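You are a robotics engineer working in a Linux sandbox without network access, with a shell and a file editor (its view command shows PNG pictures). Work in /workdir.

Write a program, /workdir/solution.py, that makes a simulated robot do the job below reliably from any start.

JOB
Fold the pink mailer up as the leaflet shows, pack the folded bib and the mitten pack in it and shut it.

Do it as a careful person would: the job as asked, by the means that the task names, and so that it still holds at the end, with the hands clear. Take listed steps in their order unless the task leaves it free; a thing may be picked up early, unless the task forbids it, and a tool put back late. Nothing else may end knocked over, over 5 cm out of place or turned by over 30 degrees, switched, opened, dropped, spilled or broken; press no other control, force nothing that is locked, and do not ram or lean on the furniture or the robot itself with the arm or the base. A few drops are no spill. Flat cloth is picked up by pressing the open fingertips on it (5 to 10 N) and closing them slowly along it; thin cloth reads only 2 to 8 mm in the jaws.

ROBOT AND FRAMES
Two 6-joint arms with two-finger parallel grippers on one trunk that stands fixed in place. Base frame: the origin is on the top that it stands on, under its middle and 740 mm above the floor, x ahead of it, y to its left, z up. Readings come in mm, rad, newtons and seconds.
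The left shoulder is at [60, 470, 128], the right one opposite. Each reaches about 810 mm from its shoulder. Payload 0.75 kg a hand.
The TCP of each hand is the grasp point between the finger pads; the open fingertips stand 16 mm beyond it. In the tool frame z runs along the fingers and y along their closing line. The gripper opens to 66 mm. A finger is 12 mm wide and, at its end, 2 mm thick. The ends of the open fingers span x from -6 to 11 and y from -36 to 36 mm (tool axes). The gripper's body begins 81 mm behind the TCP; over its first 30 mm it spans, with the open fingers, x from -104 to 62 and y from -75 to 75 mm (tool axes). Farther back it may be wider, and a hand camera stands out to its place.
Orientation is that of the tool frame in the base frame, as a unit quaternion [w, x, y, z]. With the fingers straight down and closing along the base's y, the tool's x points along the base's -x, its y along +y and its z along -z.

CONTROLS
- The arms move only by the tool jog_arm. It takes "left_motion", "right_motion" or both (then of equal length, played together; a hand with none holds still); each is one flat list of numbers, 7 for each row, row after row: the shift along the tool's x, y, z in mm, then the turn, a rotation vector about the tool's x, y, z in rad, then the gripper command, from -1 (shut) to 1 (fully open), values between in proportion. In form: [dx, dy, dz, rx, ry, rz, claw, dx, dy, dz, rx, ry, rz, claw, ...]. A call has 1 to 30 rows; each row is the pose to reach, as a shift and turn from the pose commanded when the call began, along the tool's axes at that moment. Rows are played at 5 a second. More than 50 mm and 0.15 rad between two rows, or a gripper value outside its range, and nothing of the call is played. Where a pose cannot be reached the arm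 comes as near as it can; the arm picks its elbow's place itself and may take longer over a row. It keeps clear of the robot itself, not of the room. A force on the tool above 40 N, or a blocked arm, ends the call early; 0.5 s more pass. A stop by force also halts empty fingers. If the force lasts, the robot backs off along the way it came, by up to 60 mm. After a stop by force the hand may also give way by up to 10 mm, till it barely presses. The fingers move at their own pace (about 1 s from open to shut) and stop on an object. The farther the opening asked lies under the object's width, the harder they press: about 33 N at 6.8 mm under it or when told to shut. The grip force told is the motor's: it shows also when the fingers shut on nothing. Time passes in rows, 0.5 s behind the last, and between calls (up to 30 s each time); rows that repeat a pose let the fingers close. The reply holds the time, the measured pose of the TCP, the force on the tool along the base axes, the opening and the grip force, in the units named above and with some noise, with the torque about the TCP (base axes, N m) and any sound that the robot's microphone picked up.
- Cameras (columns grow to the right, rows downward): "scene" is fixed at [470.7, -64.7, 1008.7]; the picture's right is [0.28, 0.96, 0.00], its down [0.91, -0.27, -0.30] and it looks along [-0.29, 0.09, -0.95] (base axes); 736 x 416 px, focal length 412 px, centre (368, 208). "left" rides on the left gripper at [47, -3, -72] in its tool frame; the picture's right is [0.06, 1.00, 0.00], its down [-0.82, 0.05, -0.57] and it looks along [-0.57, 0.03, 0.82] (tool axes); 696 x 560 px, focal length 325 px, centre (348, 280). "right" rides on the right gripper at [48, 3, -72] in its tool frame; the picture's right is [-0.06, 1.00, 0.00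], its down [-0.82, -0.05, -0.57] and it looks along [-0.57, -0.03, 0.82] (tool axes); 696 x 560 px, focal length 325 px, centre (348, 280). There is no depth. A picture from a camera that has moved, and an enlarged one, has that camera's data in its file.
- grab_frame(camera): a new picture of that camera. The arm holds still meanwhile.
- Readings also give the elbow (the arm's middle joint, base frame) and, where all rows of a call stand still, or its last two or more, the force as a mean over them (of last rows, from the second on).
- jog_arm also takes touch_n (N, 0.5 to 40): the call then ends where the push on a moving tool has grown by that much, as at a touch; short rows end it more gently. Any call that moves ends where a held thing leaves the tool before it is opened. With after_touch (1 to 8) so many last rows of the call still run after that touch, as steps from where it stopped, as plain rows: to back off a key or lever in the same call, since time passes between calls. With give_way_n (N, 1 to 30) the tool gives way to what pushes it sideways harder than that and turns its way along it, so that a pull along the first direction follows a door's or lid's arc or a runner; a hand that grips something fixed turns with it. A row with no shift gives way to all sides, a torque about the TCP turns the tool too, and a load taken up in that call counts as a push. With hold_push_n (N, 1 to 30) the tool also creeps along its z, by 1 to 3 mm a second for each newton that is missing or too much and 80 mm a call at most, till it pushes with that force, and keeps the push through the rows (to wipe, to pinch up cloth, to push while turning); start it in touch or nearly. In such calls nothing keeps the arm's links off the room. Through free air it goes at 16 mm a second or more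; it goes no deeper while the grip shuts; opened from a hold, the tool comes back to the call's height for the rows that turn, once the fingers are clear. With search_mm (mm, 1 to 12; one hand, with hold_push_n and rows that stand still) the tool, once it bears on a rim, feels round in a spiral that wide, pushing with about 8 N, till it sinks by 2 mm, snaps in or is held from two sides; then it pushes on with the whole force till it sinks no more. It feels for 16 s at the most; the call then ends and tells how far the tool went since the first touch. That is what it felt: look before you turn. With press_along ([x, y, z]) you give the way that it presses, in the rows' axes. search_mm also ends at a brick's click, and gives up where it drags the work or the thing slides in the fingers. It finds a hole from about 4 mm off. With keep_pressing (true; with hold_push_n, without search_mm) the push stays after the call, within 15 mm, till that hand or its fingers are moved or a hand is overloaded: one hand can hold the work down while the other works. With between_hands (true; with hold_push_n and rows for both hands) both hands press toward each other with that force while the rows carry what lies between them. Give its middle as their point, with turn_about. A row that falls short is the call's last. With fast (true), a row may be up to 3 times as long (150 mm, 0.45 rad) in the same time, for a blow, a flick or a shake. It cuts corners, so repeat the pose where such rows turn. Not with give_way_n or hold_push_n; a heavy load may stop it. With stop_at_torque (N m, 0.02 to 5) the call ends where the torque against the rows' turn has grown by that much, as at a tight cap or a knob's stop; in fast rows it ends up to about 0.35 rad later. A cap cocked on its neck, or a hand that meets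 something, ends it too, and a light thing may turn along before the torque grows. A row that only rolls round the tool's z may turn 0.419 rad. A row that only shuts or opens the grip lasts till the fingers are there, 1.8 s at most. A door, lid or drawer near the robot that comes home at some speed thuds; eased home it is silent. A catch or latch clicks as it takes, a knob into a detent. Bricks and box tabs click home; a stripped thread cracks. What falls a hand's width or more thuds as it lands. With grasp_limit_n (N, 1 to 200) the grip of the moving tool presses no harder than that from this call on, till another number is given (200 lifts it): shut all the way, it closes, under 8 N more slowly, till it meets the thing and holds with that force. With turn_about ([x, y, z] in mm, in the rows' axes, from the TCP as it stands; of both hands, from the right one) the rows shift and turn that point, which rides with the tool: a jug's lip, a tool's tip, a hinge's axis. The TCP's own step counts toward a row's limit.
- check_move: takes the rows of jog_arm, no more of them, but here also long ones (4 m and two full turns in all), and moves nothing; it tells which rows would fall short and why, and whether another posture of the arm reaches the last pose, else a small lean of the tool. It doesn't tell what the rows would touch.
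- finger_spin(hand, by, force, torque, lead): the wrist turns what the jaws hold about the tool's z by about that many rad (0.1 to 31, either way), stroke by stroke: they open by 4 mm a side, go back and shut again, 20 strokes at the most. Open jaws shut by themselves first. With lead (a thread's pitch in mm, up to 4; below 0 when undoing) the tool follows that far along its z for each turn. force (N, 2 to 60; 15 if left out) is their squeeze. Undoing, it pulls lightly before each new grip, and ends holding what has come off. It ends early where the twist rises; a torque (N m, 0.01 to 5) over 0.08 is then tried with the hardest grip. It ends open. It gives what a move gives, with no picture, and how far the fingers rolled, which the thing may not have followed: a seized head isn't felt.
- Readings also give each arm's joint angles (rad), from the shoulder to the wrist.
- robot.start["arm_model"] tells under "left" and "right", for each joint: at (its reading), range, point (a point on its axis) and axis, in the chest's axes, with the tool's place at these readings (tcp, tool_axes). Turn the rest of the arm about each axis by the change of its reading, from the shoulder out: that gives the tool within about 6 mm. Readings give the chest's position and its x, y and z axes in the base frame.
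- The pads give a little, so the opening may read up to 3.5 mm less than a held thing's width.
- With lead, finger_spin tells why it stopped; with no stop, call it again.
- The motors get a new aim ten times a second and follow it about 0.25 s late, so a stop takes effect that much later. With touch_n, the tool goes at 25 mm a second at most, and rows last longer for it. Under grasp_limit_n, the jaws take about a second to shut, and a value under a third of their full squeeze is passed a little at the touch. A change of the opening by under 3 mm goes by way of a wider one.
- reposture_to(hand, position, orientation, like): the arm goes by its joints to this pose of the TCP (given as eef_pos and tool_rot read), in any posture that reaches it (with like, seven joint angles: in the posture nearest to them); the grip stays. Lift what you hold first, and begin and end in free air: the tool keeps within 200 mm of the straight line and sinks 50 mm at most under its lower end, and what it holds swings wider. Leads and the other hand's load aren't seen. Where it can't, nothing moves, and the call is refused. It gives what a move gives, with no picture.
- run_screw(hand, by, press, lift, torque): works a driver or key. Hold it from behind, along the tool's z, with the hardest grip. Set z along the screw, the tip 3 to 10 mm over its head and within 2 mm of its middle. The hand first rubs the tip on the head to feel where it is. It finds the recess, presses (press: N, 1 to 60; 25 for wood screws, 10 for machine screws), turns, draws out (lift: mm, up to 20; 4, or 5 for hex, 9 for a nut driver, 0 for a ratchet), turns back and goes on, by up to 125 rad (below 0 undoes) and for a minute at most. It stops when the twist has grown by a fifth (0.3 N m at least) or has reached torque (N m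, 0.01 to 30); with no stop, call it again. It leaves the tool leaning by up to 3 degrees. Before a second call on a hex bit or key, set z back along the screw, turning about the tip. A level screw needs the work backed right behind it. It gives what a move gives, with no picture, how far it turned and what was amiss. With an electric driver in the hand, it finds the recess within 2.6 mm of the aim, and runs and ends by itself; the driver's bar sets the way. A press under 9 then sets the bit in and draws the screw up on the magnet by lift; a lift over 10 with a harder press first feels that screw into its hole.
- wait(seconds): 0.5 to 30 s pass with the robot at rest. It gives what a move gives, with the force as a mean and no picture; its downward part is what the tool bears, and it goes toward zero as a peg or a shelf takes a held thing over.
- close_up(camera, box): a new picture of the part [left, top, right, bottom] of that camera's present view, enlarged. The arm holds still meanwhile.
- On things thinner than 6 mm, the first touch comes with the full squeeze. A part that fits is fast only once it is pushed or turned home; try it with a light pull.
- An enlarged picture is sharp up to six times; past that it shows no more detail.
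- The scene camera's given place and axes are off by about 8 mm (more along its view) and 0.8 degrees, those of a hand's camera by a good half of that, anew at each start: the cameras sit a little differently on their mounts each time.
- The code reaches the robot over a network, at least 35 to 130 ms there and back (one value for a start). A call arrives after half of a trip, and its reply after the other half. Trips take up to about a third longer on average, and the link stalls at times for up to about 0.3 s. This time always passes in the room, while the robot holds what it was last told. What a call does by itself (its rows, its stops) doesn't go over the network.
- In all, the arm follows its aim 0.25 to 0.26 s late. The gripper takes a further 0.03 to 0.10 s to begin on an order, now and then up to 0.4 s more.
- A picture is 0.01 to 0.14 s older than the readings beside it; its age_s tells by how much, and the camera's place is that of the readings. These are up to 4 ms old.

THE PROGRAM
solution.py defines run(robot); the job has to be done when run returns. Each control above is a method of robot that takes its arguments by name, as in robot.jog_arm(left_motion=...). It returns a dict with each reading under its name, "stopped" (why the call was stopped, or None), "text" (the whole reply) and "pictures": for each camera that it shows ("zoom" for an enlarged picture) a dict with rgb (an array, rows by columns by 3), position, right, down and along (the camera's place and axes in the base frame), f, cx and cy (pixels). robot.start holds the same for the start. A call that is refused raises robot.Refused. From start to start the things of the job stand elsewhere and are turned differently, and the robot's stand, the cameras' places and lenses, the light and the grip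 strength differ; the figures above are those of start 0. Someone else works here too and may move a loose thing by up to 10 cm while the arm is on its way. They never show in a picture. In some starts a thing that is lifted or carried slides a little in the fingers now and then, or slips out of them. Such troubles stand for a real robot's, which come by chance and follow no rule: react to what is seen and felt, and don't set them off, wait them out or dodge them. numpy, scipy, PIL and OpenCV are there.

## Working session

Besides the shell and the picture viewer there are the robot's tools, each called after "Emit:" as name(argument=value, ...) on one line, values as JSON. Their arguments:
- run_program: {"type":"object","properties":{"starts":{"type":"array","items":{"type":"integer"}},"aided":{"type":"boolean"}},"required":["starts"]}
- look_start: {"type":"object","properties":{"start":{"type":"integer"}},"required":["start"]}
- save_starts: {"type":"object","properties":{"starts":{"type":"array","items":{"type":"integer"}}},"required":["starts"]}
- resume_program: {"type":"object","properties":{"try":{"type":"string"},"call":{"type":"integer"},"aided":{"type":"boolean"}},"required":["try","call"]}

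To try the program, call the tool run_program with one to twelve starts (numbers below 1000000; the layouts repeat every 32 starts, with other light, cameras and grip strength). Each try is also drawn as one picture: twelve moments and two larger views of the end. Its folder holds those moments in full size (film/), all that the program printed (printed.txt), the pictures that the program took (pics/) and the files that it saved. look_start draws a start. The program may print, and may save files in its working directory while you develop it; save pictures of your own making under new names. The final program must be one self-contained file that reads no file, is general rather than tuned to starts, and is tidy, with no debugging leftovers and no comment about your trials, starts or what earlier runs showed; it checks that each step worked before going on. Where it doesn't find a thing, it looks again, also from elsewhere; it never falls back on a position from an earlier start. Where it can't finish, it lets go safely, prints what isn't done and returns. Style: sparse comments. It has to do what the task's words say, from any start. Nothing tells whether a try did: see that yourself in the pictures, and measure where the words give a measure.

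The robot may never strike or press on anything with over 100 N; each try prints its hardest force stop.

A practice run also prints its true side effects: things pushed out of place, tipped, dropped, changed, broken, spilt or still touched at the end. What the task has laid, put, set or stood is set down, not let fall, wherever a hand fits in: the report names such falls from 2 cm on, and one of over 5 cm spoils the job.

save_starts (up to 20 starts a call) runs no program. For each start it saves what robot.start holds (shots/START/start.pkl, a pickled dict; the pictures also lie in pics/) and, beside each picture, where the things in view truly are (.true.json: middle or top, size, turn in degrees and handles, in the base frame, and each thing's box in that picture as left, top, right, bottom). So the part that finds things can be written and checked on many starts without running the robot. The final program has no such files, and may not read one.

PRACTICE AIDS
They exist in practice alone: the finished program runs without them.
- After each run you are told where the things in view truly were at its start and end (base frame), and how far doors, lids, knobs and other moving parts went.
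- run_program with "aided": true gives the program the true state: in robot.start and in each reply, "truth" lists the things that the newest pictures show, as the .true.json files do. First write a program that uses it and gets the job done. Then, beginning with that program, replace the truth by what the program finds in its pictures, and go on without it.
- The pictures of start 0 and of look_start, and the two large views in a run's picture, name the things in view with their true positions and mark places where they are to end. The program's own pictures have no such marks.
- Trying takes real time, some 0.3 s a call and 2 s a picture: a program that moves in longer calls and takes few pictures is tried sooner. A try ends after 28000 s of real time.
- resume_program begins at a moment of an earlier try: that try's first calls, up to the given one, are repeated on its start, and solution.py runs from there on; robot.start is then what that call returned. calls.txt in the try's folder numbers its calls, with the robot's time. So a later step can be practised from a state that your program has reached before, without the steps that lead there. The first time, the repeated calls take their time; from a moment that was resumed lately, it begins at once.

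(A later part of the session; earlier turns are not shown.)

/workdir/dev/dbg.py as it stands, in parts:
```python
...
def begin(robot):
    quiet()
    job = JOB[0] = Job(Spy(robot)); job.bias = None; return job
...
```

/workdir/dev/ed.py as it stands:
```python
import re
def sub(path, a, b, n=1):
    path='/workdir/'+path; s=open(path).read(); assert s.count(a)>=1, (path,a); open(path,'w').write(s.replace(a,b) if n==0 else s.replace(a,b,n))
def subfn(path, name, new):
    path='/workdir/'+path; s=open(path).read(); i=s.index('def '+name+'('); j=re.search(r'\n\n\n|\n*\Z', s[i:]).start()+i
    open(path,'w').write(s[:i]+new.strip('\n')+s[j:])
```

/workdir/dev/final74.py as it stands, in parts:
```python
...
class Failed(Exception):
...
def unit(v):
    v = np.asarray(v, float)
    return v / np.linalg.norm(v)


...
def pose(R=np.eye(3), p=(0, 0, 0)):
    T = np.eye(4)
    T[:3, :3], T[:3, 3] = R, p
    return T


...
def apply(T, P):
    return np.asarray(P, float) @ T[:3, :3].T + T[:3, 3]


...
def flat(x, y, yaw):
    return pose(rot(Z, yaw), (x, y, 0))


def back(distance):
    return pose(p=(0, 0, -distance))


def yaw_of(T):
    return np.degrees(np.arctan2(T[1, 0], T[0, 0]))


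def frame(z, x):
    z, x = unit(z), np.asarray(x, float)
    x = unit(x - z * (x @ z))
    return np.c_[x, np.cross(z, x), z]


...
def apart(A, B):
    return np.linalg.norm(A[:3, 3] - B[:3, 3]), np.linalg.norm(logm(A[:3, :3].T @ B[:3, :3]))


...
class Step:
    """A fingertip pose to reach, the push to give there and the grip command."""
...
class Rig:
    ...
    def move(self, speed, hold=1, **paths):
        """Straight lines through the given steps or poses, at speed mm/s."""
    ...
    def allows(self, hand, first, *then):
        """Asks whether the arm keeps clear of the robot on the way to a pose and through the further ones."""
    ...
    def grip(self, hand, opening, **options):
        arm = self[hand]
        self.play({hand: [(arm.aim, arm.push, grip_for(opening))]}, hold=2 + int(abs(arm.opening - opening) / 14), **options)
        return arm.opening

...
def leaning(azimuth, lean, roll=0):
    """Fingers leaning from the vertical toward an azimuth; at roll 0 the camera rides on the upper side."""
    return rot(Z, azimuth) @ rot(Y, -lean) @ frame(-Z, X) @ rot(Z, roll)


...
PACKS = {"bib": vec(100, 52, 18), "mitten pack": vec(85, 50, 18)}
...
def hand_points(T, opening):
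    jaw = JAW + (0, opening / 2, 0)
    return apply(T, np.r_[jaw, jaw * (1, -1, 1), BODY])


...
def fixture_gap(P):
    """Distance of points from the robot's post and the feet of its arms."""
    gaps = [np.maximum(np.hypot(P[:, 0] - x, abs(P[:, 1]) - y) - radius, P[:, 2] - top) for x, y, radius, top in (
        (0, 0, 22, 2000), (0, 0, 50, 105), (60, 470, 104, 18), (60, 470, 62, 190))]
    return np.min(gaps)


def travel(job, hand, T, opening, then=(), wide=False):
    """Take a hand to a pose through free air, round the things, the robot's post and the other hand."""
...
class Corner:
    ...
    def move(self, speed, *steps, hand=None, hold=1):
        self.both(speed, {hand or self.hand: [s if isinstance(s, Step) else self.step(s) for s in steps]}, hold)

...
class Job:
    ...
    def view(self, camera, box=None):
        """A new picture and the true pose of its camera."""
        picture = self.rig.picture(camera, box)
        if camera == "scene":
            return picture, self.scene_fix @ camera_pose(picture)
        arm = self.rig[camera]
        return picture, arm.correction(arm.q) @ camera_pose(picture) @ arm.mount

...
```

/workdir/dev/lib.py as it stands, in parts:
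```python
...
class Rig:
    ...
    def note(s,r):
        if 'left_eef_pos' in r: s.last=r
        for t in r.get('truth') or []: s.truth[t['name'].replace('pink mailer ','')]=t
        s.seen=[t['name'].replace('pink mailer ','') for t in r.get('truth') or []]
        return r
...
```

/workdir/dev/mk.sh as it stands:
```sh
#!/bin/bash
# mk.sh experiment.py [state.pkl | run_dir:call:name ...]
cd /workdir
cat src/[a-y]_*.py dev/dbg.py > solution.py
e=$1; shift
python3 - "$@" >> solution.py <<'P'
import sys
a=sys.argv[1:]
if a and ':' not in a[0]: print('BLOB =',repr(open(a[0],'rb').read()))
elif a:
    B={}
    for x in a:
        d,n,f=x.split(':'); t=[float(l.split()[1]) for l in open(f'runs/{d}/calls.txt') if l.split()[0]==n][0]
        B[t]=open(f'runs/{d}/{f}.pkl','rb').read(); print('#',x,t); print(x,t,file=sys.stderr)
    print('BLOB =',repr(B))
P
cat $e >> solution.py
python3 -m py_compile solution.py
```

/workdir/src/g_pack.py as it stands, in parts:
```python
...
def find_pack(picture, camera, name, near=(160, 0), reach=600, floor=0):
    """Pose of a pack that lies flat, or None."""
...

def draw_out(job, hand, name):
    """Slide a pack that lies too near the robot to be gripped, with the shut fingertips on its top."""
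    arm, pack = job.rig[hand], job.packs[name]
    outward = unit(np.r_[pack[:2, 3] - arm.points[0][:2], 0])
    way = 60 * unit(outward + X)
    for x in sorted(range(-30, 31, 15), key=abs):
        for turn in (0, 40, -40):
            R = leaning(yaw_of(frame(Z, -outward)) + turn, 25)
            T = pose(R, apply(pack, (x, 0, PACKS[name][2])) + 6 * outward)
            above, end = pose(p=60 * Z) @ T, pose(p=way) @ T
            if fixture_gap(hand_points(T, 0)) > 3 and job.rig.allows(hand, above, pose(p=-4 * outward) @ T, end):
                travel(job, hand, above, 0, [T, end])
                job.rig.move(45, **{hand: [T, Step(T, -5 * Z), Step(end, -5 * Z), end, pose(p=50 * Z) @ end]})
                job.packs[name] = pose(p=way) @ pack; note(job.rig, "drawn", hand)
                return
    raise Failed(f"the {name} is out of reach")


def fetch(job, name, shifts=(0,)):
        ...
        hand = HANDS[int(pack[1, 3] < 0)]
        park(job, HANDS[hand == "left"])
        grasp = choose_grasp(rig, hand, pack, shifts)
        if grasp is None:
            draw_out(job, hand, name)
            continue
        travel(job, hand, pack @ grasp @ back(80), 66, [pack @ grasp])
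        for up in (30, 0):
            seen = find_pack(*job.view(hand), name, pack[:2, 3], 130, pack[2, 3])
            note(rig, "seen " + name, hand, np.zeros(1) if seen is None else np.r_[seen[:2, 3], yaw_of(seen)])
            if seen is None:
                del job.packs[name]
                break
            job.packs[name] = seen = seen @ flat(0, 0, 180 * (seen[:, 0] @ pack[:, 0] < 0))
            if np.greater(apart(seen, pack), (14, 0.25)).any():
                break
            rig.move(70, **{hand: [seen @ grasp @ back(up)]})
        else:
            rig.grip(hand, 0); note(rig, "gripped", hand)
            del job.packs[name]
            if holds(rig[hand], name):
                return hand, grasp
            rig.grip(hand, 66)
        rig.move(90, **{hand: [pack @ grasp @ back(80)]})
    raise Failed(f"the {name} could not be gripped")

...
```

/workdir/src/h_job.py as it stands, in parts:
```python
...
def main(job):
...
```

Emit:
run_program(starts=[405], aided=true)

```text
start 405: the program ran to its end; ended at 66 s after 228 calls; force stops 0; side effects: none; picture: runs/076_start405/film.png
truly, at the start (base frame, mm): pink mailer middle [245.0, -27.0, 2.0], turned 124.0 degrees; folded bib middle [197.0, -513.0, 9.0], turned 76.0 degrees; pink mailer inside top [241.0, -29.0, 3.0], turned 124.0 degrees; mitten pack middle [10.0, 189.0, 9.0], turned -12.0 degrees; pink mailer front wall middle [316.0, 21.0, 2.0], turned to 0.0 degrees (shut 90.0, open 0.0); pink mailer left front ear middle [375.0, -70.0, 2.0], turned to -0.0 degrees (shut 90.0, open 0.0); pink mailer left outer wall middle [312.0, -126.0, 2.0], turned to -0.0 degrees (shut 90.0, open 0.0); pink mailer back wall middle [174.0, -75.0, 2.0], turned to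 -0.0 degrees (shut 90.0, open 0.0); pink mailer right front ear middle [254.0, 110.0, 2.0], turned to -0.0 degrees (shut 90.0, open 0.0); pink mailer right outer wall middle [178.0, 73.0, 2.0], turned to -0.0 degrees (shut 90.0, open 0.0); pink mailer left wall top middle [331.0, -155.0, 2.0], turned to 0.0 degrees (shut 90.0, open 0.0); pink mailer left back ear middle [236.0, -164.0, 2.0], turned to 0.0 degrees (shut 90.0, open 0.0); pink mailer right wall top middle [158.0, 102.0, 2.0], turned to 0.0 degrees (shut 90.0, open 0.0); pink mailer right back ear middle [114.0, 17.0, 2.0], turned to 0.0 degrees (shut 90.0, open 0.0); pink mailer left inner wall middle [350.0, -184.0, 2.0], turned to 0.0 degrees (shut 90.0, open 0.0); pink mailer right inner wall middle [139.0, 130.0, 2.0], turned to 0.0 degrees (shut 90.0, open 0.0)
truly, at the end (base frame, mm): pink mailer middle [245.0, -27.0, 2.0], turned 124.0 degrees; folded bib middle [197.0, -513.0, 9.0], turned 76.0 degrees; pink mailer inside top [241.0, -29.0, 3.0], turned 124.0 degrees; mitten pack middle [10.0, 189.0, 9.0], turned -12.0 degrees; pink mailer left inner wall middle [350.0, -184.0, 2.0], turned to 0.0 degrees (shut 90.0, open 0.0); pink mailer left lid wing middle [160.0, -205.0, 2.0], turned to 0.0 degrees (shut 90.0, open 0.0); pink mailer left back ear middle [236.0, -164.0, 2.0], turned to 0.0 degrees (shut 90.0, open 0.0); pink mailer left wall top middle [331.0, -155.0, 2.0], turned to 0.0 degrees (shut 90.0, open 0.0); pink mailer left outer wall middle [312.0, -126.0, 2.0], turned to -0.0 degrees (shut 90.0, open 0.0); pink mailer right front ear middle [254.0, 110.0, 2.0], turned to -0.0 degrees (shut 90.0, open 0.0); pink mailer right inner wall middle [139.0, 130.0, 2.0], turned to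 0.0 degrees (shut 90.0, open 0.0); pink mailer right wall top middle [158.0, 102.0, 2.0], turned to 0.0 degrees (shut 90.0, open 0.0); pink mailer lid middle [104.0, -121.0, 2.0], turned to -0.0 degrees (shut 90.0, open 0.0); pink mailer left front ear middle [375.0, -70.0, 2.0], turned to -0.0 degrees (shut 90.0, open 0.0); pink mailer tuck flap middle [38.0, -166.0, 2.0], turned to -0.0 degrees (shut 90.0, open 0.0); pink mailer back wall middle [174.0, -75.0, 2.0], turned to -0.0 degrees (shut 90.0, open 0.0)
truly, parts that move: pink mailer front wall turns from 90 (shut) to 0 (open) degrees: 0 at the start, 0 to 0 on the way, 0 at the end; pink mailer left front ear turns from 90 (shut) to 0 (open) degrees: -0 at the start, -0 to -0 on the way, -0 at the end; pink mailer left outer wall turns from 90 (shut) to 0 (open) degrees: -0 at the start, -0 to -0 on the way, -0 at the end; pink mailer back wall turns from 90 (shut) to 0 (open) degrees: -0 at the start, -0 to -0 on the way, -0 at the end; pink mailer right front ear turns from 90 (shut) to 0 (open) degrees: -0 at the start, -0 to -0 on the way, -0 at the end; pink mailer right outer wall turns from 90 (shut) to 0 (open) degrees: -0 at the start, -0 to -0 on the way, -0 at the end; pink mailer left wall top turns from 90 (shut) to 0 (open) degrees: 0 at the start, 0 to 0 on the way, 0 at the end; pink mailer left back ear turns from 90 (shut) to 0 (open) degrees: 0 at the start, 0 to 0 on the way, 0 at the end
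```

View /tmp/a.png

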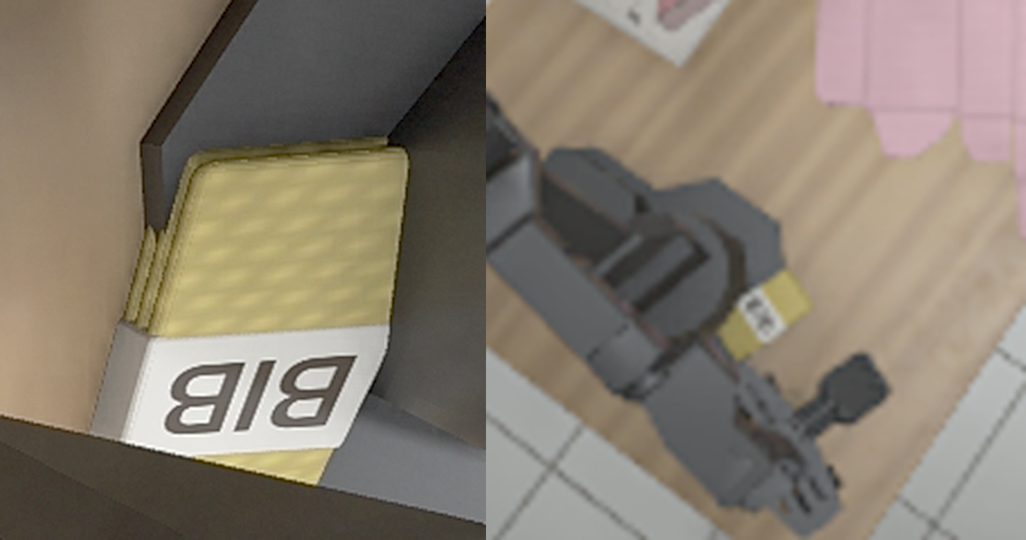

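```bash
cd /workdir; cat $(ls -d runs/*_start405 | tail -1)/log.txt | cut -c1-170; cp dev/final74.py solution.py
```

```text
[[-3.05, 3.05], [-1.82, 1.22], [0.03, 3.11], [-3.05, 3.05], [-1.83, 2.2], [-3.05, 3.05]]
0 0 0 0  100:self/-22 110:self/-12 120:self/-2 130:self/8 140:ok/18 150:ok/28
0 12 0 0  100:self/-4 110:self/1 120:ok/11 130:ok/20 140:ok/29 150:ok/38
0 25 0 0  100:self/-1 110:self/2 120:ok/11 130:ok/21 140:ok/31 150:ok/41
0 25 40 0  100:self/-2 110:self/2 120:self/11 130:self/19 140:ok/28 150:ok/38
0 25 0 90  100:self/-1 110:self/4 120:self/14 130:self/24 140:ok2/34 150:ok/44
0 35 0 0  100:self/-1 110:self/3 120:ok/11 130:ok/21 140:ok/31 150:ok/41
0 45 0 0  100:self/-2 110:ok2/3 120:ok/12 130:ok/22 140:ok/32 150:ok/42
0 35 60 0  100:self/-3 110:self/3 120:self/12 130:self/20 140:self/28 150:ok2/38
22 0 0 0  100:self/-22 110:self/-12 120:self/-2 130:self/8 140:ok/18 150:ok/28
22 12 0 0  100:self/-4 110:self/1 120:ok2/11 130:ok/20 140:ok/29 150:ok/38
22 25 0 0  100:self/-1 110:self/2 120:ok/11 130:ok/21 140:ok/31 150:ok/41
22 25 40 0  100:self/-2 110:self/2 120:self/11 130:self/19 140:self/28 150:ok/38
22 25 0 90  100:self/-1 110:self/4 120:self/14 130:self/24 140:self/34 150:ok/44
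22 35 0 0  100:self/-1 110:self/3 120:ok/11 130:ok/21 140:ok/31 150:ok/41
22 45 0 0  100:self/-1 110:ok2/3 120:ok/12 130:ok/22 140:ok/32 150:ok/42
22 35 60 0  100:self/-3 110:self/3 120:self/12 130:self/20 140:self/28 150:self/38
80 0 0 0  100:self/-22 110:self/-12 120:self/-2 130:ok2/8 140:ok/18 150:ok/28
80 12 0 0  100:self/-4 110:self/1 120:ok/11 130:ok/20 140:ok/29 150:ok/38
80 25 0 0  100:self/-1 110:ok2/2 120:ok/11 130:ok/21 140:ok/31 150:ok/41
80 25 40 0  100:self/-2 110:self/2 120:self/11 130:self/19 140:ok/28 150:ok/38
80 25 0 90  100:self/-1 110:self/4 120:self/14 130:self/24 140:ok/34 150:ok/44
80 35 0 0  100:self/-1 110:ok2/3 120:ok/11 130:ok/21 140:ok/31 150:ok/41
80 45 0 0  100:self/-1 110:ok2/3 120:ok/12 130:ok/22 140:ok/32 150:ok/42
80 35 60 0  100:self/-3 110:self/3 120:self/12 130:self/20 140:self/28 150:ok/38
```

```bash
cd /workdir; python3 - <<'P'
import sys; sys.path.insert(0,'dev')
from ed import sub,subfn
p='src/g_pack.py'
subfn(p,'draw_out','''def still_there(job, hand, name, slack):
    """Look at a pack from the hand; tells whether it lies where it was taken to be."""
    pack = job.packs.pop(name)
    seen = find_pack(*job.view(hand), name, pack[:2, 3], 130, pack[2, 3])
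    note(job.rig, "seen " + name, hand, np.zeros(1) if seen is None else np.r_[seen[:2, 3], yaw_of(seen)])
    if seen is None:
        return False
    job.packs[name] = seen @ flat(0, 0, 180 * (seen[:, 0] @ pack[:, 0] < 0))
    return np.less(apart(job.packs[name], pack), (slack, 0.25)).all()


def draw_out(job, hand, name):
    """Slide a pack that lies too near the robot to be gripped, with the shut fingertips on its top."""
    rig, pack, top = job.rig, job.packs[name], PACKS[name] * (0.5, 0.5, 1) - (12, 11, 0)
    spots = sorted((top * (u, v, 1) for u in np.linspace(-1, 1, 5) for v in np.linspace(-1, 1, 5)), key=np.linalg.norm)
    for spot in apply(pack, spots):
        outward = unit(np.r_[spot[:2] - rig[hand].points[0][:2], 0])
        way = pose(p=60 * unit(outward + X))
        for turn in (0, 40, -40):
            T = pose(leaning(yaw_of(frame(Z, -outward)) + turn, 25), spot)
            above, end = T @ back(66), way @ T
            if fixture_gap(hand_points(T, 0)) > 3 and rig.allows(hand, above, pose(p=-4 * outward) @ T, end):
                travel(job, hand, above, 66, [T, end])
                if still_there(job, hand, name, 5):
                    rig.grip(hand, 0)
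                    rig.move(45, **{hand: [T, Step(T, -5 * Z), Step(end, -5 * Z), end, pose(p=50 * Z) @ end]})
                    job.packs[name] = way @ pack; note(rig, "drawn", hand)
                return
    del job.packs[name]
    raise Failed(f"the {name} is out of reach")
''')
sub(p,'''            seen = find_pack(*job.view(hand), name, pack[:2, 3], 130, pack[2, 3])
            note(rig, "seen " + name, hand, np.zeros(1) if seen is None else np.r_[seen[:2, 3], yaw_of(seen)])
            if seen is None:
                del job.packs[name]
                break
            job.packs[name] = seen = seen @ flat(0, 0, 180 * (seen[:, 0] @ pack[:, 0] < 0))
            if np.greater(apart(seen, pack), (14, 0.25)).any():
                break
            rig.move(70, **{hand: [seen @ grasp @ back(up)]})
''','''            if not still_there(job, hand, name, 14):
                break
            rig.move(70, **{hand: [job.packs[name] @ grasp @ back(up)]})
''')
P
sed -n '/^def still_there/,/^def holds/p' src/g_pack.py | tail -32
cat > dev/x10.py <<'P'
def run(robot):
    global steps
    every = steps
    steps = lambda job: list(every(job))[:2]
    main(begin(robot))
P
dev/mk.sh dev/x10.py
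```

```text
    raise Failed(f"the {name} is out of reach")


def fetch(job, name, shifts=(0,)):
    """Grip a pack, looking at it again on the way down; gives the hand and its pose in the pack's axes."""
    rig = job.rig
    for _ in range(9):
        if name not in job.packs:
            search(job, name)
        pack = job.packs[name]
        hand = HANDS[int(pack[1, 3] < 0)]
        park(job, HANDS[hand == "left"])
        grasp = choose_grasp(rig, hand, pack, shifts)
        if grasp is None:
            draw_out(job, hand, name)
            continue
        travel(job, hand, pack @ grasp @ back(80), 66, [pack @ grasp])
        for up in (30, 0):
            if not still_there(job, hand, name, 14):
                break
            rig.move(70, **{hand: [job.packs[name] @ grasp @ back(up)]})
        else:
            rig.grip(hand, 0); note(rig, "gripped", hand)
            del job.packs[name]
            if holds(rig[hand], name):
                return hand, grasp
            rig.grip(hand, 66)
        rig.move(90, **{hand: [pack @ grasp @ back(80)]})
    raise Failed(f"the {name} could not be gripped")


def holds(arm, name):
```

Emit:
run_program(starts=[405,307,437,408], aided=true)

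```text
start 405: the program ran to its end; ended at 159 s after 78 calls; force stops 0; side effects: none; picture: runs/077_start405/film.png
truly, at the start (base frame, mm): pink mailer middle [245.0, -27.0, 2.0], turned 124.0 degrees; folded bib middle [197.0, -513.0, 9.0], turned 76.0 degrees; pink mailer inside top [241.0, -29.0, 3.0], turned 124.0 degrees; mitten pack middle [10.0, 189.0, 9.0], turned -12.0 degrees; pink mailer front wall middle [316.0, 21.0, 2.0], turned to 0.0 degrees (shut 90.0, open 0.0); pink mailer left front ear middle [375.0, -70.0, 2.0], turned to -0.0 degrees (shut 90.0, open 0.0); pink mailer left outer wall middle [312.0, -126.0, 2.0], turned to -0.0 degrees (shut 90.0, open 0.0); pink mailer back wall middle [174.0, -75.0, 2.0], turned to -0.0 degrees (shut 90.0, open 0.0); pink mailer right front ear middle [254.0, 110.0, 2.0], turned to -0.0 degrees (shut 90.0, open 0.0); pink mailer right outer wall middle [178.0, 73.0, 2.0], turned to -0.0 degrees (shut 90.0, open 0.0); pink mailer left wall top middle [331.0, -155.0, 2.0], turned to 0.0 degrees (shut 90.0, open 0.0); pink mailer left back ear middle [236.0, -164.0, 2.0], turned to 0.0 degrees (shut 90.0, open 0.0); pink mailer right wall top middle [158.0, 102.0, 2.0], turned to 0.0 degrees (shut 90.0, open 0.0); pink mailer right back ear middle [114.0, 17.0, 2.0], turned to 0.0 degrees (shut 90.0, open 0.0); pink mailer left inner wall middle [350.0, -184.0, 2.0], turned to 0.0 degrees (shut 90.0, open 0.0); pink mailer right inner wall middle [139.0, 130.0, 2.0], turned to 0.0 degrees (shut 90.0, open 0.0)
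truly, at the end (base frame, mm): pink mailer middle [245.0, -27.0, 2.0], turned 124.0 degrees; folded bib middle [227.0, -451.0, 9.0], turned 0.0 degrees; pink mailer inside top [241.0, -29.0, 3.0], turned 124.0 degrees; mitten pack middle [220.0, 451.0, 9.0], turned 1.0 degrees; pink mailer left inner wall middle [350.0, -184.0, 2.0], turned to 0.0 degrees (shut 90.0, open 0.0); pink mailer left lid wing middle [160.0, -205.0, 2.0], turned to 0.0 degrees (shut 90.0, open 0.0); pink mailer left back ear middle [236.0, -164.0, 2.0], turned to 0.0 degrees (shut 90.0, open 0.0); pink mailer left wall top middle [331.0, -155.0, 2.0], turned to 0.0 degrees (shut 90.0, open 0.0); pink mailer left outer wall middle [312.0, -126.0, 2.0], turned to -0.0 degrees (shut 90.0, open 0.0); pink mailer right front ear middle [254.0, 110.0, 2.0], turned to -0.0 degrees (shut 90.0, open 0.0); pink mailer right inner wall middle [139.0, 130.0, 2.0], turned to 0.0 degrees (shut 90.0, open 0.0); pink mailer right wall top middle [158.0, 102.0, 2.0], turned to 0.0 degrees (shut 90.0, open 0.0); pink mailer lid middle [104.0, -121.0, 2.0], turned to -0.0 degrees (shut 90.0, open 0.0); pink mailer left front ear middle [375.0, -70.0, 2.0], turned to -0.0 degrees (shut 90.0, open 0.0); pink mailer right outer wall middle [178.0, 73.0, 2.0], turned to -0.0 degrees (shut 90.0, open 0.0); pink mailer tuck flap middle [38.0, -166.0, 2.0], turned to -0.0 degrees (shut 90.0, open 0.0)
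truly, parts that move: pink mailer front wall turns from 90 (shut) to 0 (open) degrees: 0 at the start, 0 to 0 on the way, 0 at the end; pink mailer left front ear turns from 90 (shut) to 0 (open) degrees: -0 at the start, -0 to -0 on the way, -0 at the end; pink mailer left outer wall turns from 90 (shut) to 0 (open) degrees: -0 at the start, -0 to -0 on the way, -0 at the end; pink mailer back wall turns from 90 (shut) to 0 (open) degrees: -0 at the start, -0 to -0 on the way, -0 at the end; pink mailer right front ear turns from 90 (shut) to 0 (open) degrees: -0 at the start, -0 to -0 on the way, -0 at the end; pink mailer right outer wall turns from 90 (shut) to 0 (open) degrees: -0 at the start, -0 to -0 on the way, -0 at the end; pink mailer left wall top turns from 90 (shut) to 0 (open) degrees: 0 at the start, 0 to 0 on the way, 0 at the end; pink mailer left back ear turns from 90 (shut) to 0 (open) degrees: 0 at the start, 0 to 0 on the way, 0 at the end

start 307: the program ran to its end; ended at 134 s after 73 calls; force stops 0; side effects: none; picture: runs/077_start307/film.png
truly, at the start (base frame, mm): pink mailer middle [188.0, 11.0, 2.0], turned 107.0 degrees; folded bib middle [144.0, -290.0, 9.0], turned 169.0 degrees; pink mailer inside top [185.0, 9.0, 3.0], turned 107.0 degrees; mitten pack middle [25.0, 254.0, 9.0], turned -87.0 degrees; pink mailer left front ear middle [300.0, -69.0, 2.0], turned to -0.0 degrees (shut 90.0, open 0.0); pink mailer left wall top middle [233.0, -138.0, 2.0], turned to 0.0 degrees (shut 90.0, open 0.0); pink mailer left inner wall middle [243.0, -171.0, 2.0], turned to 0.0 degrees (shut 90.0, open 0.0); pink mailer left outer wall middle [223.0, -104.0, 2.0], turned to -0.0 degrees (shut 90.0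, open 0.0); pink mailer right front ear middle [238.0, 139.0, 2.0], turned to -0.0 degrees (shut 90.0, open 0.0); pink mailer front wall middle [270.0, 35.0, 2.0], turned to 0.0 degrees (shut 90.0, open 0.0); pink mailer left back ear middle [139.0, -118.0, 2.0], turned to 0.0 degrees (shut 90.0, open 0.0); pink mailer right outer wall middle [154.0, 126.0, 2.0], turned to -0.0 degrees (shut 90.0, open 0.0); pink mailer right wall top middle [144.0, 159.0, 2.0], turned to 0.0 degrees (shut 90.0, open 0.0); pink mailer right inner wall middle [134.0, 192.0, 2.0], turned to 0.0 degrees (shut 90.0, open 0.0); pink mailer back wall middle [106.0, -14.0, 2.0], turned to -0.0 degrees (shut 90.0, open 0.0); pink mailer right back ear middle [77.0, 91.0, 2.0], turned to 0.0 degrees (shut 90.0, open 0.0)
truly, at the end (base frame, mm): pink mailer middle [188.0, 11.0, 2.0], turned 107.0 degrees; folded bib middle [228.0, -451.0, 9.0], turned 180.0 degrees; pink mailer inside top [185.0, 9.0, 3.0], turned 107.0 degrees; mitten pack middle [224.0, 452.0, 9.0], turned 0.0 degrees; pink mailer left inner wall middle [243.0, -171.0, 2.0], turned to 0.0 degrees (shut 90.0, open 0.0); pink mailer right inner wall middle [134.0, 192.0, 2.0], turned to 0.0 degrees (shut 90.0, open 0.0); pink mailer right front ear middle [238.0, 139.0, 2.0], turned to -0.0 degrees (shut 90.0, open 0.0); pink mailer left wall top middle [233.0, -138.0, 2.0], turned to 0.0 degrees (shut 90.0, open 0.0); pink mailer right wall top middle [144.0, 159.0, 2.0], turned to 0.0 degrees (shut 90.0, open 0.0); pink mailer left outer wall middle [223.0, -104.0, 2.0], turned to -0.0 degrees (shut 90.0, open 0.0); pink mailer right outer wall middle [154.0, 126.0, 2.0], turned to -0.0 degrees (shut 90.0, open 0.0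); pink mailer left back ear middle [139.0, -118.0, 2.0], turned to 0.0 degrees (shut 90.0, open 0.0); pink mailer left front ear middle [300.0, -69.0, 2.0], turned to -0.0 degrees (shut 90.0, open 0.0); pink mailer left lid wing middle [55.0, -134.0, 2.0], turned to 0.0 degrees (shut 90.0, open 0.0); pink mailer front wall middle [270.0, 35.0, 2.0], turned to 0.0 degrees (shut 90.0, open 0.0); pink mailer right back ear middle [77.0, 91.0, 2.0], turned to 0.0 degrees (shut 90.0, open 0.0)
truly, parts that move: pink mailer left front ear turns from 90 (shut) to 0 (open) degrees: -0 at the start, -0 to -0 on the way, -0 at the end; pink mailer left wall top turns from 90 (shut) to 0 (open) degrees: 0 at the start, 0 to 0 on the way, 0 at the end; pink mailer left inner wall turns from 90 (shut) to 0 (open) degrees: 0 at the start, 0 to 0 on the way, 0 at the end; pink mailer left outer wall turns from 90 (shut) to 0 (open) degrees: -0 at the start, -0 to -0 on the way, -0 at the end; pink mailer right front ear turns from 90 (shut) to 0 (open) degrees: -0 at the start, -0 to -0 on the way, -0 at the end; pink mailer front wall turns from 90 (shut) to 0 (open) degrees: 0 at the start, 0 to 0 on the way, 0 at the end; pink mailer left back ear turns from 90 (shut) to 0 (open) degrees: 0 at the start, 0 to 0 on the way, 0 at the end; pink mailer right outer wall turns from 90 (shut) to 0 (open) degrees: -0 at the start, -0 to -0 on the way, -0 at the end

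start 437: the program ran to its end; ended at 162 s after 80 calls; force stops 0; side effects: none; picture: runs/077_start437/film.png
truly, at the start (base frame, mm): pink mailer middle [245.0, -27.0, 2.0], turned 124.0 degrees; folded bib middle [197.0, -513.0, 9.0], turned 76.0 degrees; pink mailer inside top [241.0, -29.0, 3.0], turned 124.0 degrees; mitten pack middle [9.0, 189.0, 9.0], turned -12.0 degrees; pink mailer left inner wall middle [350.0, -184.0, 2.0], turned to 0.0 degrees (shut 90.0, open 0.0); pink mailer left wall top middle [331.0, -155.0, 2.0], turned to 0.0 degrees (shut 90.0, open 0.0); pink mailer left back ear middle [236.0, -164.0, 2.0], turned to 0.0 degrees (shut 90.0, open 0.0); pink mailer left lid wing middle [160.0, -205.0, 2.0], turned to 0.0 degrees (shut 90.0, open 0.0); pink mailer left outer wall middle [312.0, -126.0, 2.0], turned to -0.0 degrees (shut 90.0, open 0.0)
truly, at the end (base frame, mm): pink mailer middle [245.0, -27.0, 2.0], turned 124.0 degrees; folded bib middle [224.0, -450.0, 9.0], turned 1.0 degrees; pink mailer inside top [241.0, -29.0, 3.0], turned 124.0 degrees; mitten pack middle [219.0, 453.0, 9.0], turned 0.0 degrees; pink mailer left inner wall middle [350.0, -184.0, 2.0], turned to 0.0 degrees (shut 90.0, open 0.0); pink mailer left lid wing middle [160.0, -205.0, 2.0], turned to 0.0 degrees (shut 90.0, open 0.0); pink mailer left back ear middle [236.0, -164.0, 2.0], turned to 0.0 degrees (shut 90.0, open 0.0); pink mailer left wall top middle [331.0, -155.0, 2.0], turned to 0.0 degrees (shut 90.0, open 0.0); pink mailer left outer wall middle [312.0, -126.0, 2.0], turned to -0.0 degrees (shut 90.0, open 0.0); pink mailer right front ear middle [254.0, 110.0, 2.0], turned to -0.0 degrees (shut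 90.0, open 0.0); pink mailer right inner wall middle [139.0, 130.0, 2.0], turned to 0.0 degrees (shut 90.0, open 0.0); pink mailer right wall top middle [158.0, 102.0, 2.0], turned to 0.0 degrees (shut 90.0, open 0.0); pink mailer lid middle [104.0, -121.0, 2.0], turned to -0.0 degrees (shut 90.0, open 0.0); pink mailer left front ear middle [375.0, -70.0, 2.0], turned to -0.0 degrees (shut 90.0, open 0.0); pink mailer right outer wall middle [178.0, 73.0, 2.0], turned to -0.0 degrees (shut 90.0, open 0.0); pink mailer tuck flap middle [38.0, -166.0, 2.0], turned to -0.0 degrees (shut 90.0, open 0.0)
truly, parts that move: pink mailer left inner wall turns from 90 (shut) to 0 (open) degrees: 0 at the start, 0 to 0 on the way, 0 at the end; pink mailer left wall top turns from 90 (shut) to 0 (open) degrees: 0 at the start, 0 to 0 on the way, 0 at the end; pink mailer left back ear turns from 90 (shut) to 0 (open) degrees: 0 at the start, 0 to 0 on the way, 0 at the end; pink mailer left lid wing turns from 90 (shut) to 0 (open) degrees: 0 at the start, 0 to 0 on the way, 0 at the end; pink mailer left outer wall turns from 90 (shut) to 0 (open) degrees: -0 at the start, -0 to -0 on the way, -0 at the end; pink mailer right front ear turns from 90 (shut) to 0 (open) degrees: -0 at the start, -0 to -0 on the way, -0 at the end; pink mailer right inner wall turns from 90 (shut) to 0 (open) degrees: 0 at the start, 0 to 0 on the way, 0 at the end; pink mailer right wall top turns from 90 (shut) to 0 (open) degrees: 0 at the start, 0 to 0 on the way, 0 at the end

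start 408: the program ran to its end; ended at 141 s after 91 calls; force stops 0; side effects: none; picture: runs/077_start408/film.png
truly, at the start (base frame, mm): pink mailer middle [247.0, -23.0, 2.0], turned 128.0 degrees; folded bib middle [24.0, -298.0, 9.0], turned -166.0 degrees; pink mailer inside top [243.0, -25.0, 3.0], turned 128.0 degrees; mitten pack middle [237.0, 209.0, 9.0], turned -78.0 degrees; pink mailer left inner wall middle [363.0, -172.0, 2.0], turned to 0.0 degrees (shut 90.0, open 0.0); pink mailer left wall top middle [342.0, -145.0, 2.0], turned to 0.0 degrees (shut 90.0, open 0.0); pink mailer front wall middle [314.0, 29.0, 2.0], turned to 0.0 degrees (shut 90.0, open 0.0); pink mailer right front ear middle [246.0, 114.0, 2.0], turned to -0.0 degrees (shut 90.0, open 0.0); pink mailer left outer wall middle [320.0, -118.0, 2.0], turned to -0.0 degrees (shut 90.0, open 0.0); pink mailer left back ear middle [247.0, -161.0, 2.0], turned to 0.0 degrees (shut 90.0, open 0.0); pink mailer left front ear middle [380.0, -57.0, 2.0], turned to -0.0 degrees (shut 90.0, open 0.0); pink mailer right outer wall middle [173.0, 72.0, 2.0], turned to -0.0 degrees (shut 90.0, open 0.0); pink mailer right wall top middle [151.0, 99.0, 2.0], turned to 0.0 degrees (shut 90.0, open 0.0); pink mailer left lid wing middle [174.0, -206.0, 2.0], turned to 0.0 degrees (shut 90.0, open 0.0); pink mailer right inner wall middle [130.0, 126.0, 2.0], turned to 0.0 degrees (shut 90.0, open 0.0); pink mailer back wall middle [179.0, -76.0, 2.0], turned to -0.0 degrees (shut 90.0, open 0.0)
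truly, at the end (base frame, mm): pink mailer middle [247.0, -23.0, 2.0], turned 128.0 degrees; folded bib middle [236.0, -449.0, 9.0], turned -180.0 degrees; pink mailer inside top [243.0, -25.0, 3.0], turned 128.0 degrees; mitten pack middle [220.0, 454.0, 9.0], turned 1.0 degrees; pink mailer left lid wing middle [174.0, -206.0, 2.0], turned to 0.0 degrees (shut 90.0, open 0.0); pink mailer left inner wall middle [363.0, -172.0, 2.0], turned to 0.0 degrees (shut 90.0, open 0.0); pink mailer left back ear middle [247.0, -161.0, 2.0], turned to 0.0 degrees (shut 90.0, open 0.0); pink mailer left wall top middle [342.0, -145.0, 2.0], turned to 0.0 degrees (shut 90.0, open 0.0); pink mailer left outer wall middle [320.0, -118.0, 2.0], turned to -0.0 degrees (shut 90.0, open 0.0); pink mailer right front ear middle [246.0, 114.0, 2.0], turned to -0.0 degrees (shut 90.0, open 0.0); pink mailer right inner wall middle [130.0, 126.0, 2.0], turned to 0.0 degrees (shut 90.0, open 0.0); pink mailer lid middle [113.0, -127.0, 2.0], turned to -0.0 degrees (shut 90.0, open 0.0); pink mailer tuck flap middle [50.0, -177.0, 2.0], turned to -0.0 degrees (shut 90.0, open 0.0); pink mailer right wall top middle [151.0, 99.0, 2.0], turned to 0.0 degrees (shut 90.0, open 0.0); pink mailer back wall middle [179.0, -76.0, 2.0], turned to -0.0 degrees (shut 90.0, open 0.0); pink mailer right outer wall middle [173.0, 72.0, 2.0], turned to -0.0 degrees (shut 90.0, open 0.0)
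truly, parts that move: pink mailer left inner wall turns from 90 (shut) to 0 (open) degrees: 0 at the start, 0 to 0 on the way, 0 at the end; pink mailer left wall top turns from 90 (shut) to 0 (open) degrees: 0 at the start, 0 to 0 on the way, 0 at the end; pink mailer front wall turns from 90 (shut) to 0 (open) degrees: 0 at the start, 0 to 0 on the way, 0 at the end; pink mailer right front ear turns from 90 (shut) to 0 (open) degrees: -0 at the start, -0 to -0 on the way, -0 at the end; pink mailer left outer wall turns from 90 (shut) to 0 (open) degrees: -0 at the start, -0 to -0 on the way, -0 at the end; pink mailer left back ear turns from 90 (shut) to 0 (open) degrees: 0 at the start, 0 to 0 on the way, 0 at the end; pink mailer left front ear turns from 90 (shut) to 0 (open) degrees: -0 at the start, -0 to -0 on the way, -0 at the end; pink mailer right outer wall turns from 90 (shut) to 0 (open) degrees: -0 at the start, -0 to -0 on the way, -0 at the end
```

```bash
cd /workdir; cp dev/final74.py solution.py; for r in runs/077_*; do echo "--- $r"; sed -n '/== move/,$p' $r/log.txt | sed -E 's/ P 0,0,0 F[0-9/]*//' | cut -c1-130 | head -30; done
```

```text
--- runs/077_start307
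== move the packs aside (1) call 44 t=89
#51 seen bib r -130,-276,87 e -1,-1,0 146.7,-290.6,169.8 | 
#53 seen bib r -127,-276,36 e -1,-1,1 146.6,-291.1,169.0 | 
#55 gripped r -127,-277,6 e -1,-1,1 w51 | fol:144,-292,9,169,t0
#57 aside r -93,-455,11 e 0,0,0 w51 | fol:228,-451,12,180,t0
#63 seen mitten pack l -88,283,87 e 0,-1,1 26.3,253.3,92.2 | fol:228,-451,9,180,t0
#65 seen mitten pack l -89,279,36 e 0,0,0 26.6,253.0,92.5 | 
#67 gripped l -89,279,6 e 1,0,-1 w49 | mit:24,254,9,-87,t0
#69 aside l 163,412,11 e 1,0,0 w49 | mit:224,452,14,0,t0
#73 look x1 190,10,16 ag0.99  | mit:224,452,9,0,t0
The mailer is packed and shut.
--- runs/077_start405
== move the packs aside (1) call 44 t=95
#51 seen bib r -291,-400,78 e -1,1,0 199.0,-515.2,75.5 | 
#53 drawn r -265,-419,68 e 0,0,2 | fol:252,-521,9,76,t0
#56 seen bib r -264,-419,86 e -1,0,-1 251.9,-520.5,74.5 | 
#58 seen bib r -268,-413,36 e 0,0,0 252.9,-520.2,76.0 | 
#60 gripped r -267,-414,6 e 0,0,0 w51 | 
#62 aside r -249,-344,11 e 1,0,-1 w51 | fol:228,-451,12,-1,t0
#68 seen mitten pack l -76,310,87 e -1,1,0 16.8,190.5,167.5 | fol:227,-451,9,0,t0
#70 seen mitten pack l -74,310,36 e 0,0,1 17.0,190.8,167.5 | 
#72 gripped l -74,310,6 e 1,-1,2 w49 | mit:10,190,9,-12,t0
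#74 aside l 248,411,11 e 1,-2,1 w49 | mit:221,451,12,1,t0
#78 look x1 249,-28,33 ag0.99  | mit:220,451,9,1,t0
The mailer is packed and shut.
--- runs/077_start408
== move the packs aside (1) call 44 t=90
#69 seen bib r -305,-99,85 e 0,1,0 21.2,-301.3,13.0 | 
#71 seen bib r -317,-94,37 e 0,0,0 21.5,-301.2,13.0 | 
#73 gripped r -324,-91,8 e -2,0,0 w51 | fol:23,-300,9,-167,t0
#75 aside r -253,-343,12 e 1,0,0 w51 | fol:235,-449,13,-180,t0
#81 seen mitten pack l 136,191,86 e -1,1,-1 241.9,205.7,102.0 | fol:236,-449,9,-180,t0
#83 seen mitten pack l 136,188,36 e -1,0,0 241.2,205.4,102.0 | 
#85 gripped l 135,188,6 e -2,0,1 w49 | mit:235,209,9,-77,t0
#87 aside l 276,391,11 e 0,0,0 w49 | mit:220,454,11,1,t0
#91 look x1 248,-26,37 ag0.99  | mit:220,454,9,1,t0
The mailer is packed and shut.
--- runs/077_start437
== move the packs aside (1) call 43 t=87
#53 seen bib r -296,-400,78 e 0,0,0 199.6,-515.1,75.5 | 
#55 drawn r -269,-419,68 e -1,1,-1 | fol:253,-522,9,76,t0
#58 seen bib r -269,-419,86 e 0,-1,0 254.4,-522.0,74.5 | 
#60 seen bib r -268,-415,36 e 0,0,1 254.9,-521.8,74.8 | 
#62 gripped r -267,-415,6 e 2,1,1 w51 | fol:254,-522,9,76,t0
#64 aside r -250,-343,11 e 0,0,0 w51 | fol:225,-450,12,1,t0
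#70 seen mitten pack l -78,310,87 e 0,-2,2 17.1,190.3,167.5 | fol:224,-450,9,1,t0
#72 seen mitten pack l -74,310,36 e 0,-1,1 17.0,188.5,168.0 | 
#74 gripped l -75,309,6 e 1,-1,1 w49 | mit:9,187,9,-11,t0
#76 aside l 248,411,11 e 1,0,2 w49 | mit:219,453,13,0,t0
#80 look x1 249,-28,33 ag0.99  | mit:219,453,9,0,t0
The mailer is packed and shut.
```

```bash
cd /workdir && python3 dev/final.py && cp solution.py dev/final78.py && diff dev/final74.py solution.py; wc solution.py
```

```text
unused: ['run', '__getitem__']
leftover: [] semicolons: []
1792 lines; longest 126 0
1423a1424,1433
> def still_there(job, hand, name, slack):
>     """Look at a pack from the hand; tells whether it lies where it was taken to be."""
>     pack = job.packs.pop(name)
>     seen = find_pack(*job.view(hand), name, pack[:2, 3], 130, pack[2, 3])
>     if seen is None:
>         return False
>     job.packs[name] = seen @ flat(0, 0, 180 * (seen[:, 0] @ pack[:, 0] < 0))
>     return np.less(apart(job.packs[name], pack), (slack, 0.25)).all()
> 
> 
1426,1429c1436,1440
<     arm, pack = job.rig[hand], job.packs[name]
<     outward = unit(np.r_[pack[:2, 3] - arm.points[0][:2], 0])
<     way = 60 * unit(outward + X)
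<     for x in sorted(range(-30, 31, 15), key=abs):
---
>     rig, pack, top = job.rig, job.packs[name], PACKS[name] * (0.5, 0.5, 1) - (12, 11, 0)
>     spots = sorted((top * (u, v, 1) for u in np.linspace(-1, 1, 5) for v in np.linspace(-1, 1, 5)), key=np.linalg.norm)
>     for spot in apply(pack, spots):
>         outward = unit(np.r_[spot[:2] - rig[hand].points[0][:2], 0])
>         way = pose(p=60 * unit(outward + X))
1431,1437c1442,1449
<             R = leaning(yaw_of(frame(Z, -outward)) + turn, 25)
<             T = pose(R, apply(pack, (x, 0, PACKS[name][2])) + 6 * outward)
<             above, end = pose(p=60 * Z) @ T, pose(p=way) @ T
<             if fixture_gap(hand_points(T, 0)) > 3 and job.rig.allows(hand, above, pose(p=-4 * outward) @ T, end):
<                 travel(job, hand, above, 0, [T, end])
<                 job.rig.move(45, **{hand: [T, Step(T, -5 * Z), Step(end, -5 * Z), end, pose(p=50 * Z) @ end]})
<                 job.packs[name] = pose(p=way) @ pack
---
>             T = pose(leaning(yaw_of(frame(Z, -outward)) + turn, 25), spot)
>             above, end = T @ back(66), way @ T
>             if fixture_gap(hand_points(T, 0)) > 3 and rig.allows(hand, above, pose(p=-4 * outward) @ T, end):
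>                 travel(job, hand, above, 66, [T, end])
>                 if still_there(job, hand, name, 5):
>                     rig.grip(hand, 0)
>                     rig.move(45, **{hand: [T, Step(T, -5 * Z), Step(end, -5 * Z), end, pose(p=50 * Z) @ end]})
>                     job.packs[name] = way @ pack
1438a1451
>     del job.packs[name]
1457,1462c1470
<             seen = find_pack(*job.view(hand), name, pack[:2, 3], 130, pack[2, 3])
<             if seen is None:
<                 del job.packs[name]
<                 break
<             job.packs[name] = seen = seen @ flat(0, 0, 180 * (seen[:, 0] @ pack[:, 0] < 0))
<             if np.greater(apart(seen, pack), (14, 0.25)).any():
---
>             if not still_there(job, hand, name, 14):
1464c1472
<             rig.move(70, **{hand: [seen @ grasp @ back(up)]})
---
>             rig.move(70, **{hand: [job.packs[name] @ grasp @ back(up)]})
 1797 10561 80478 solution.py
```

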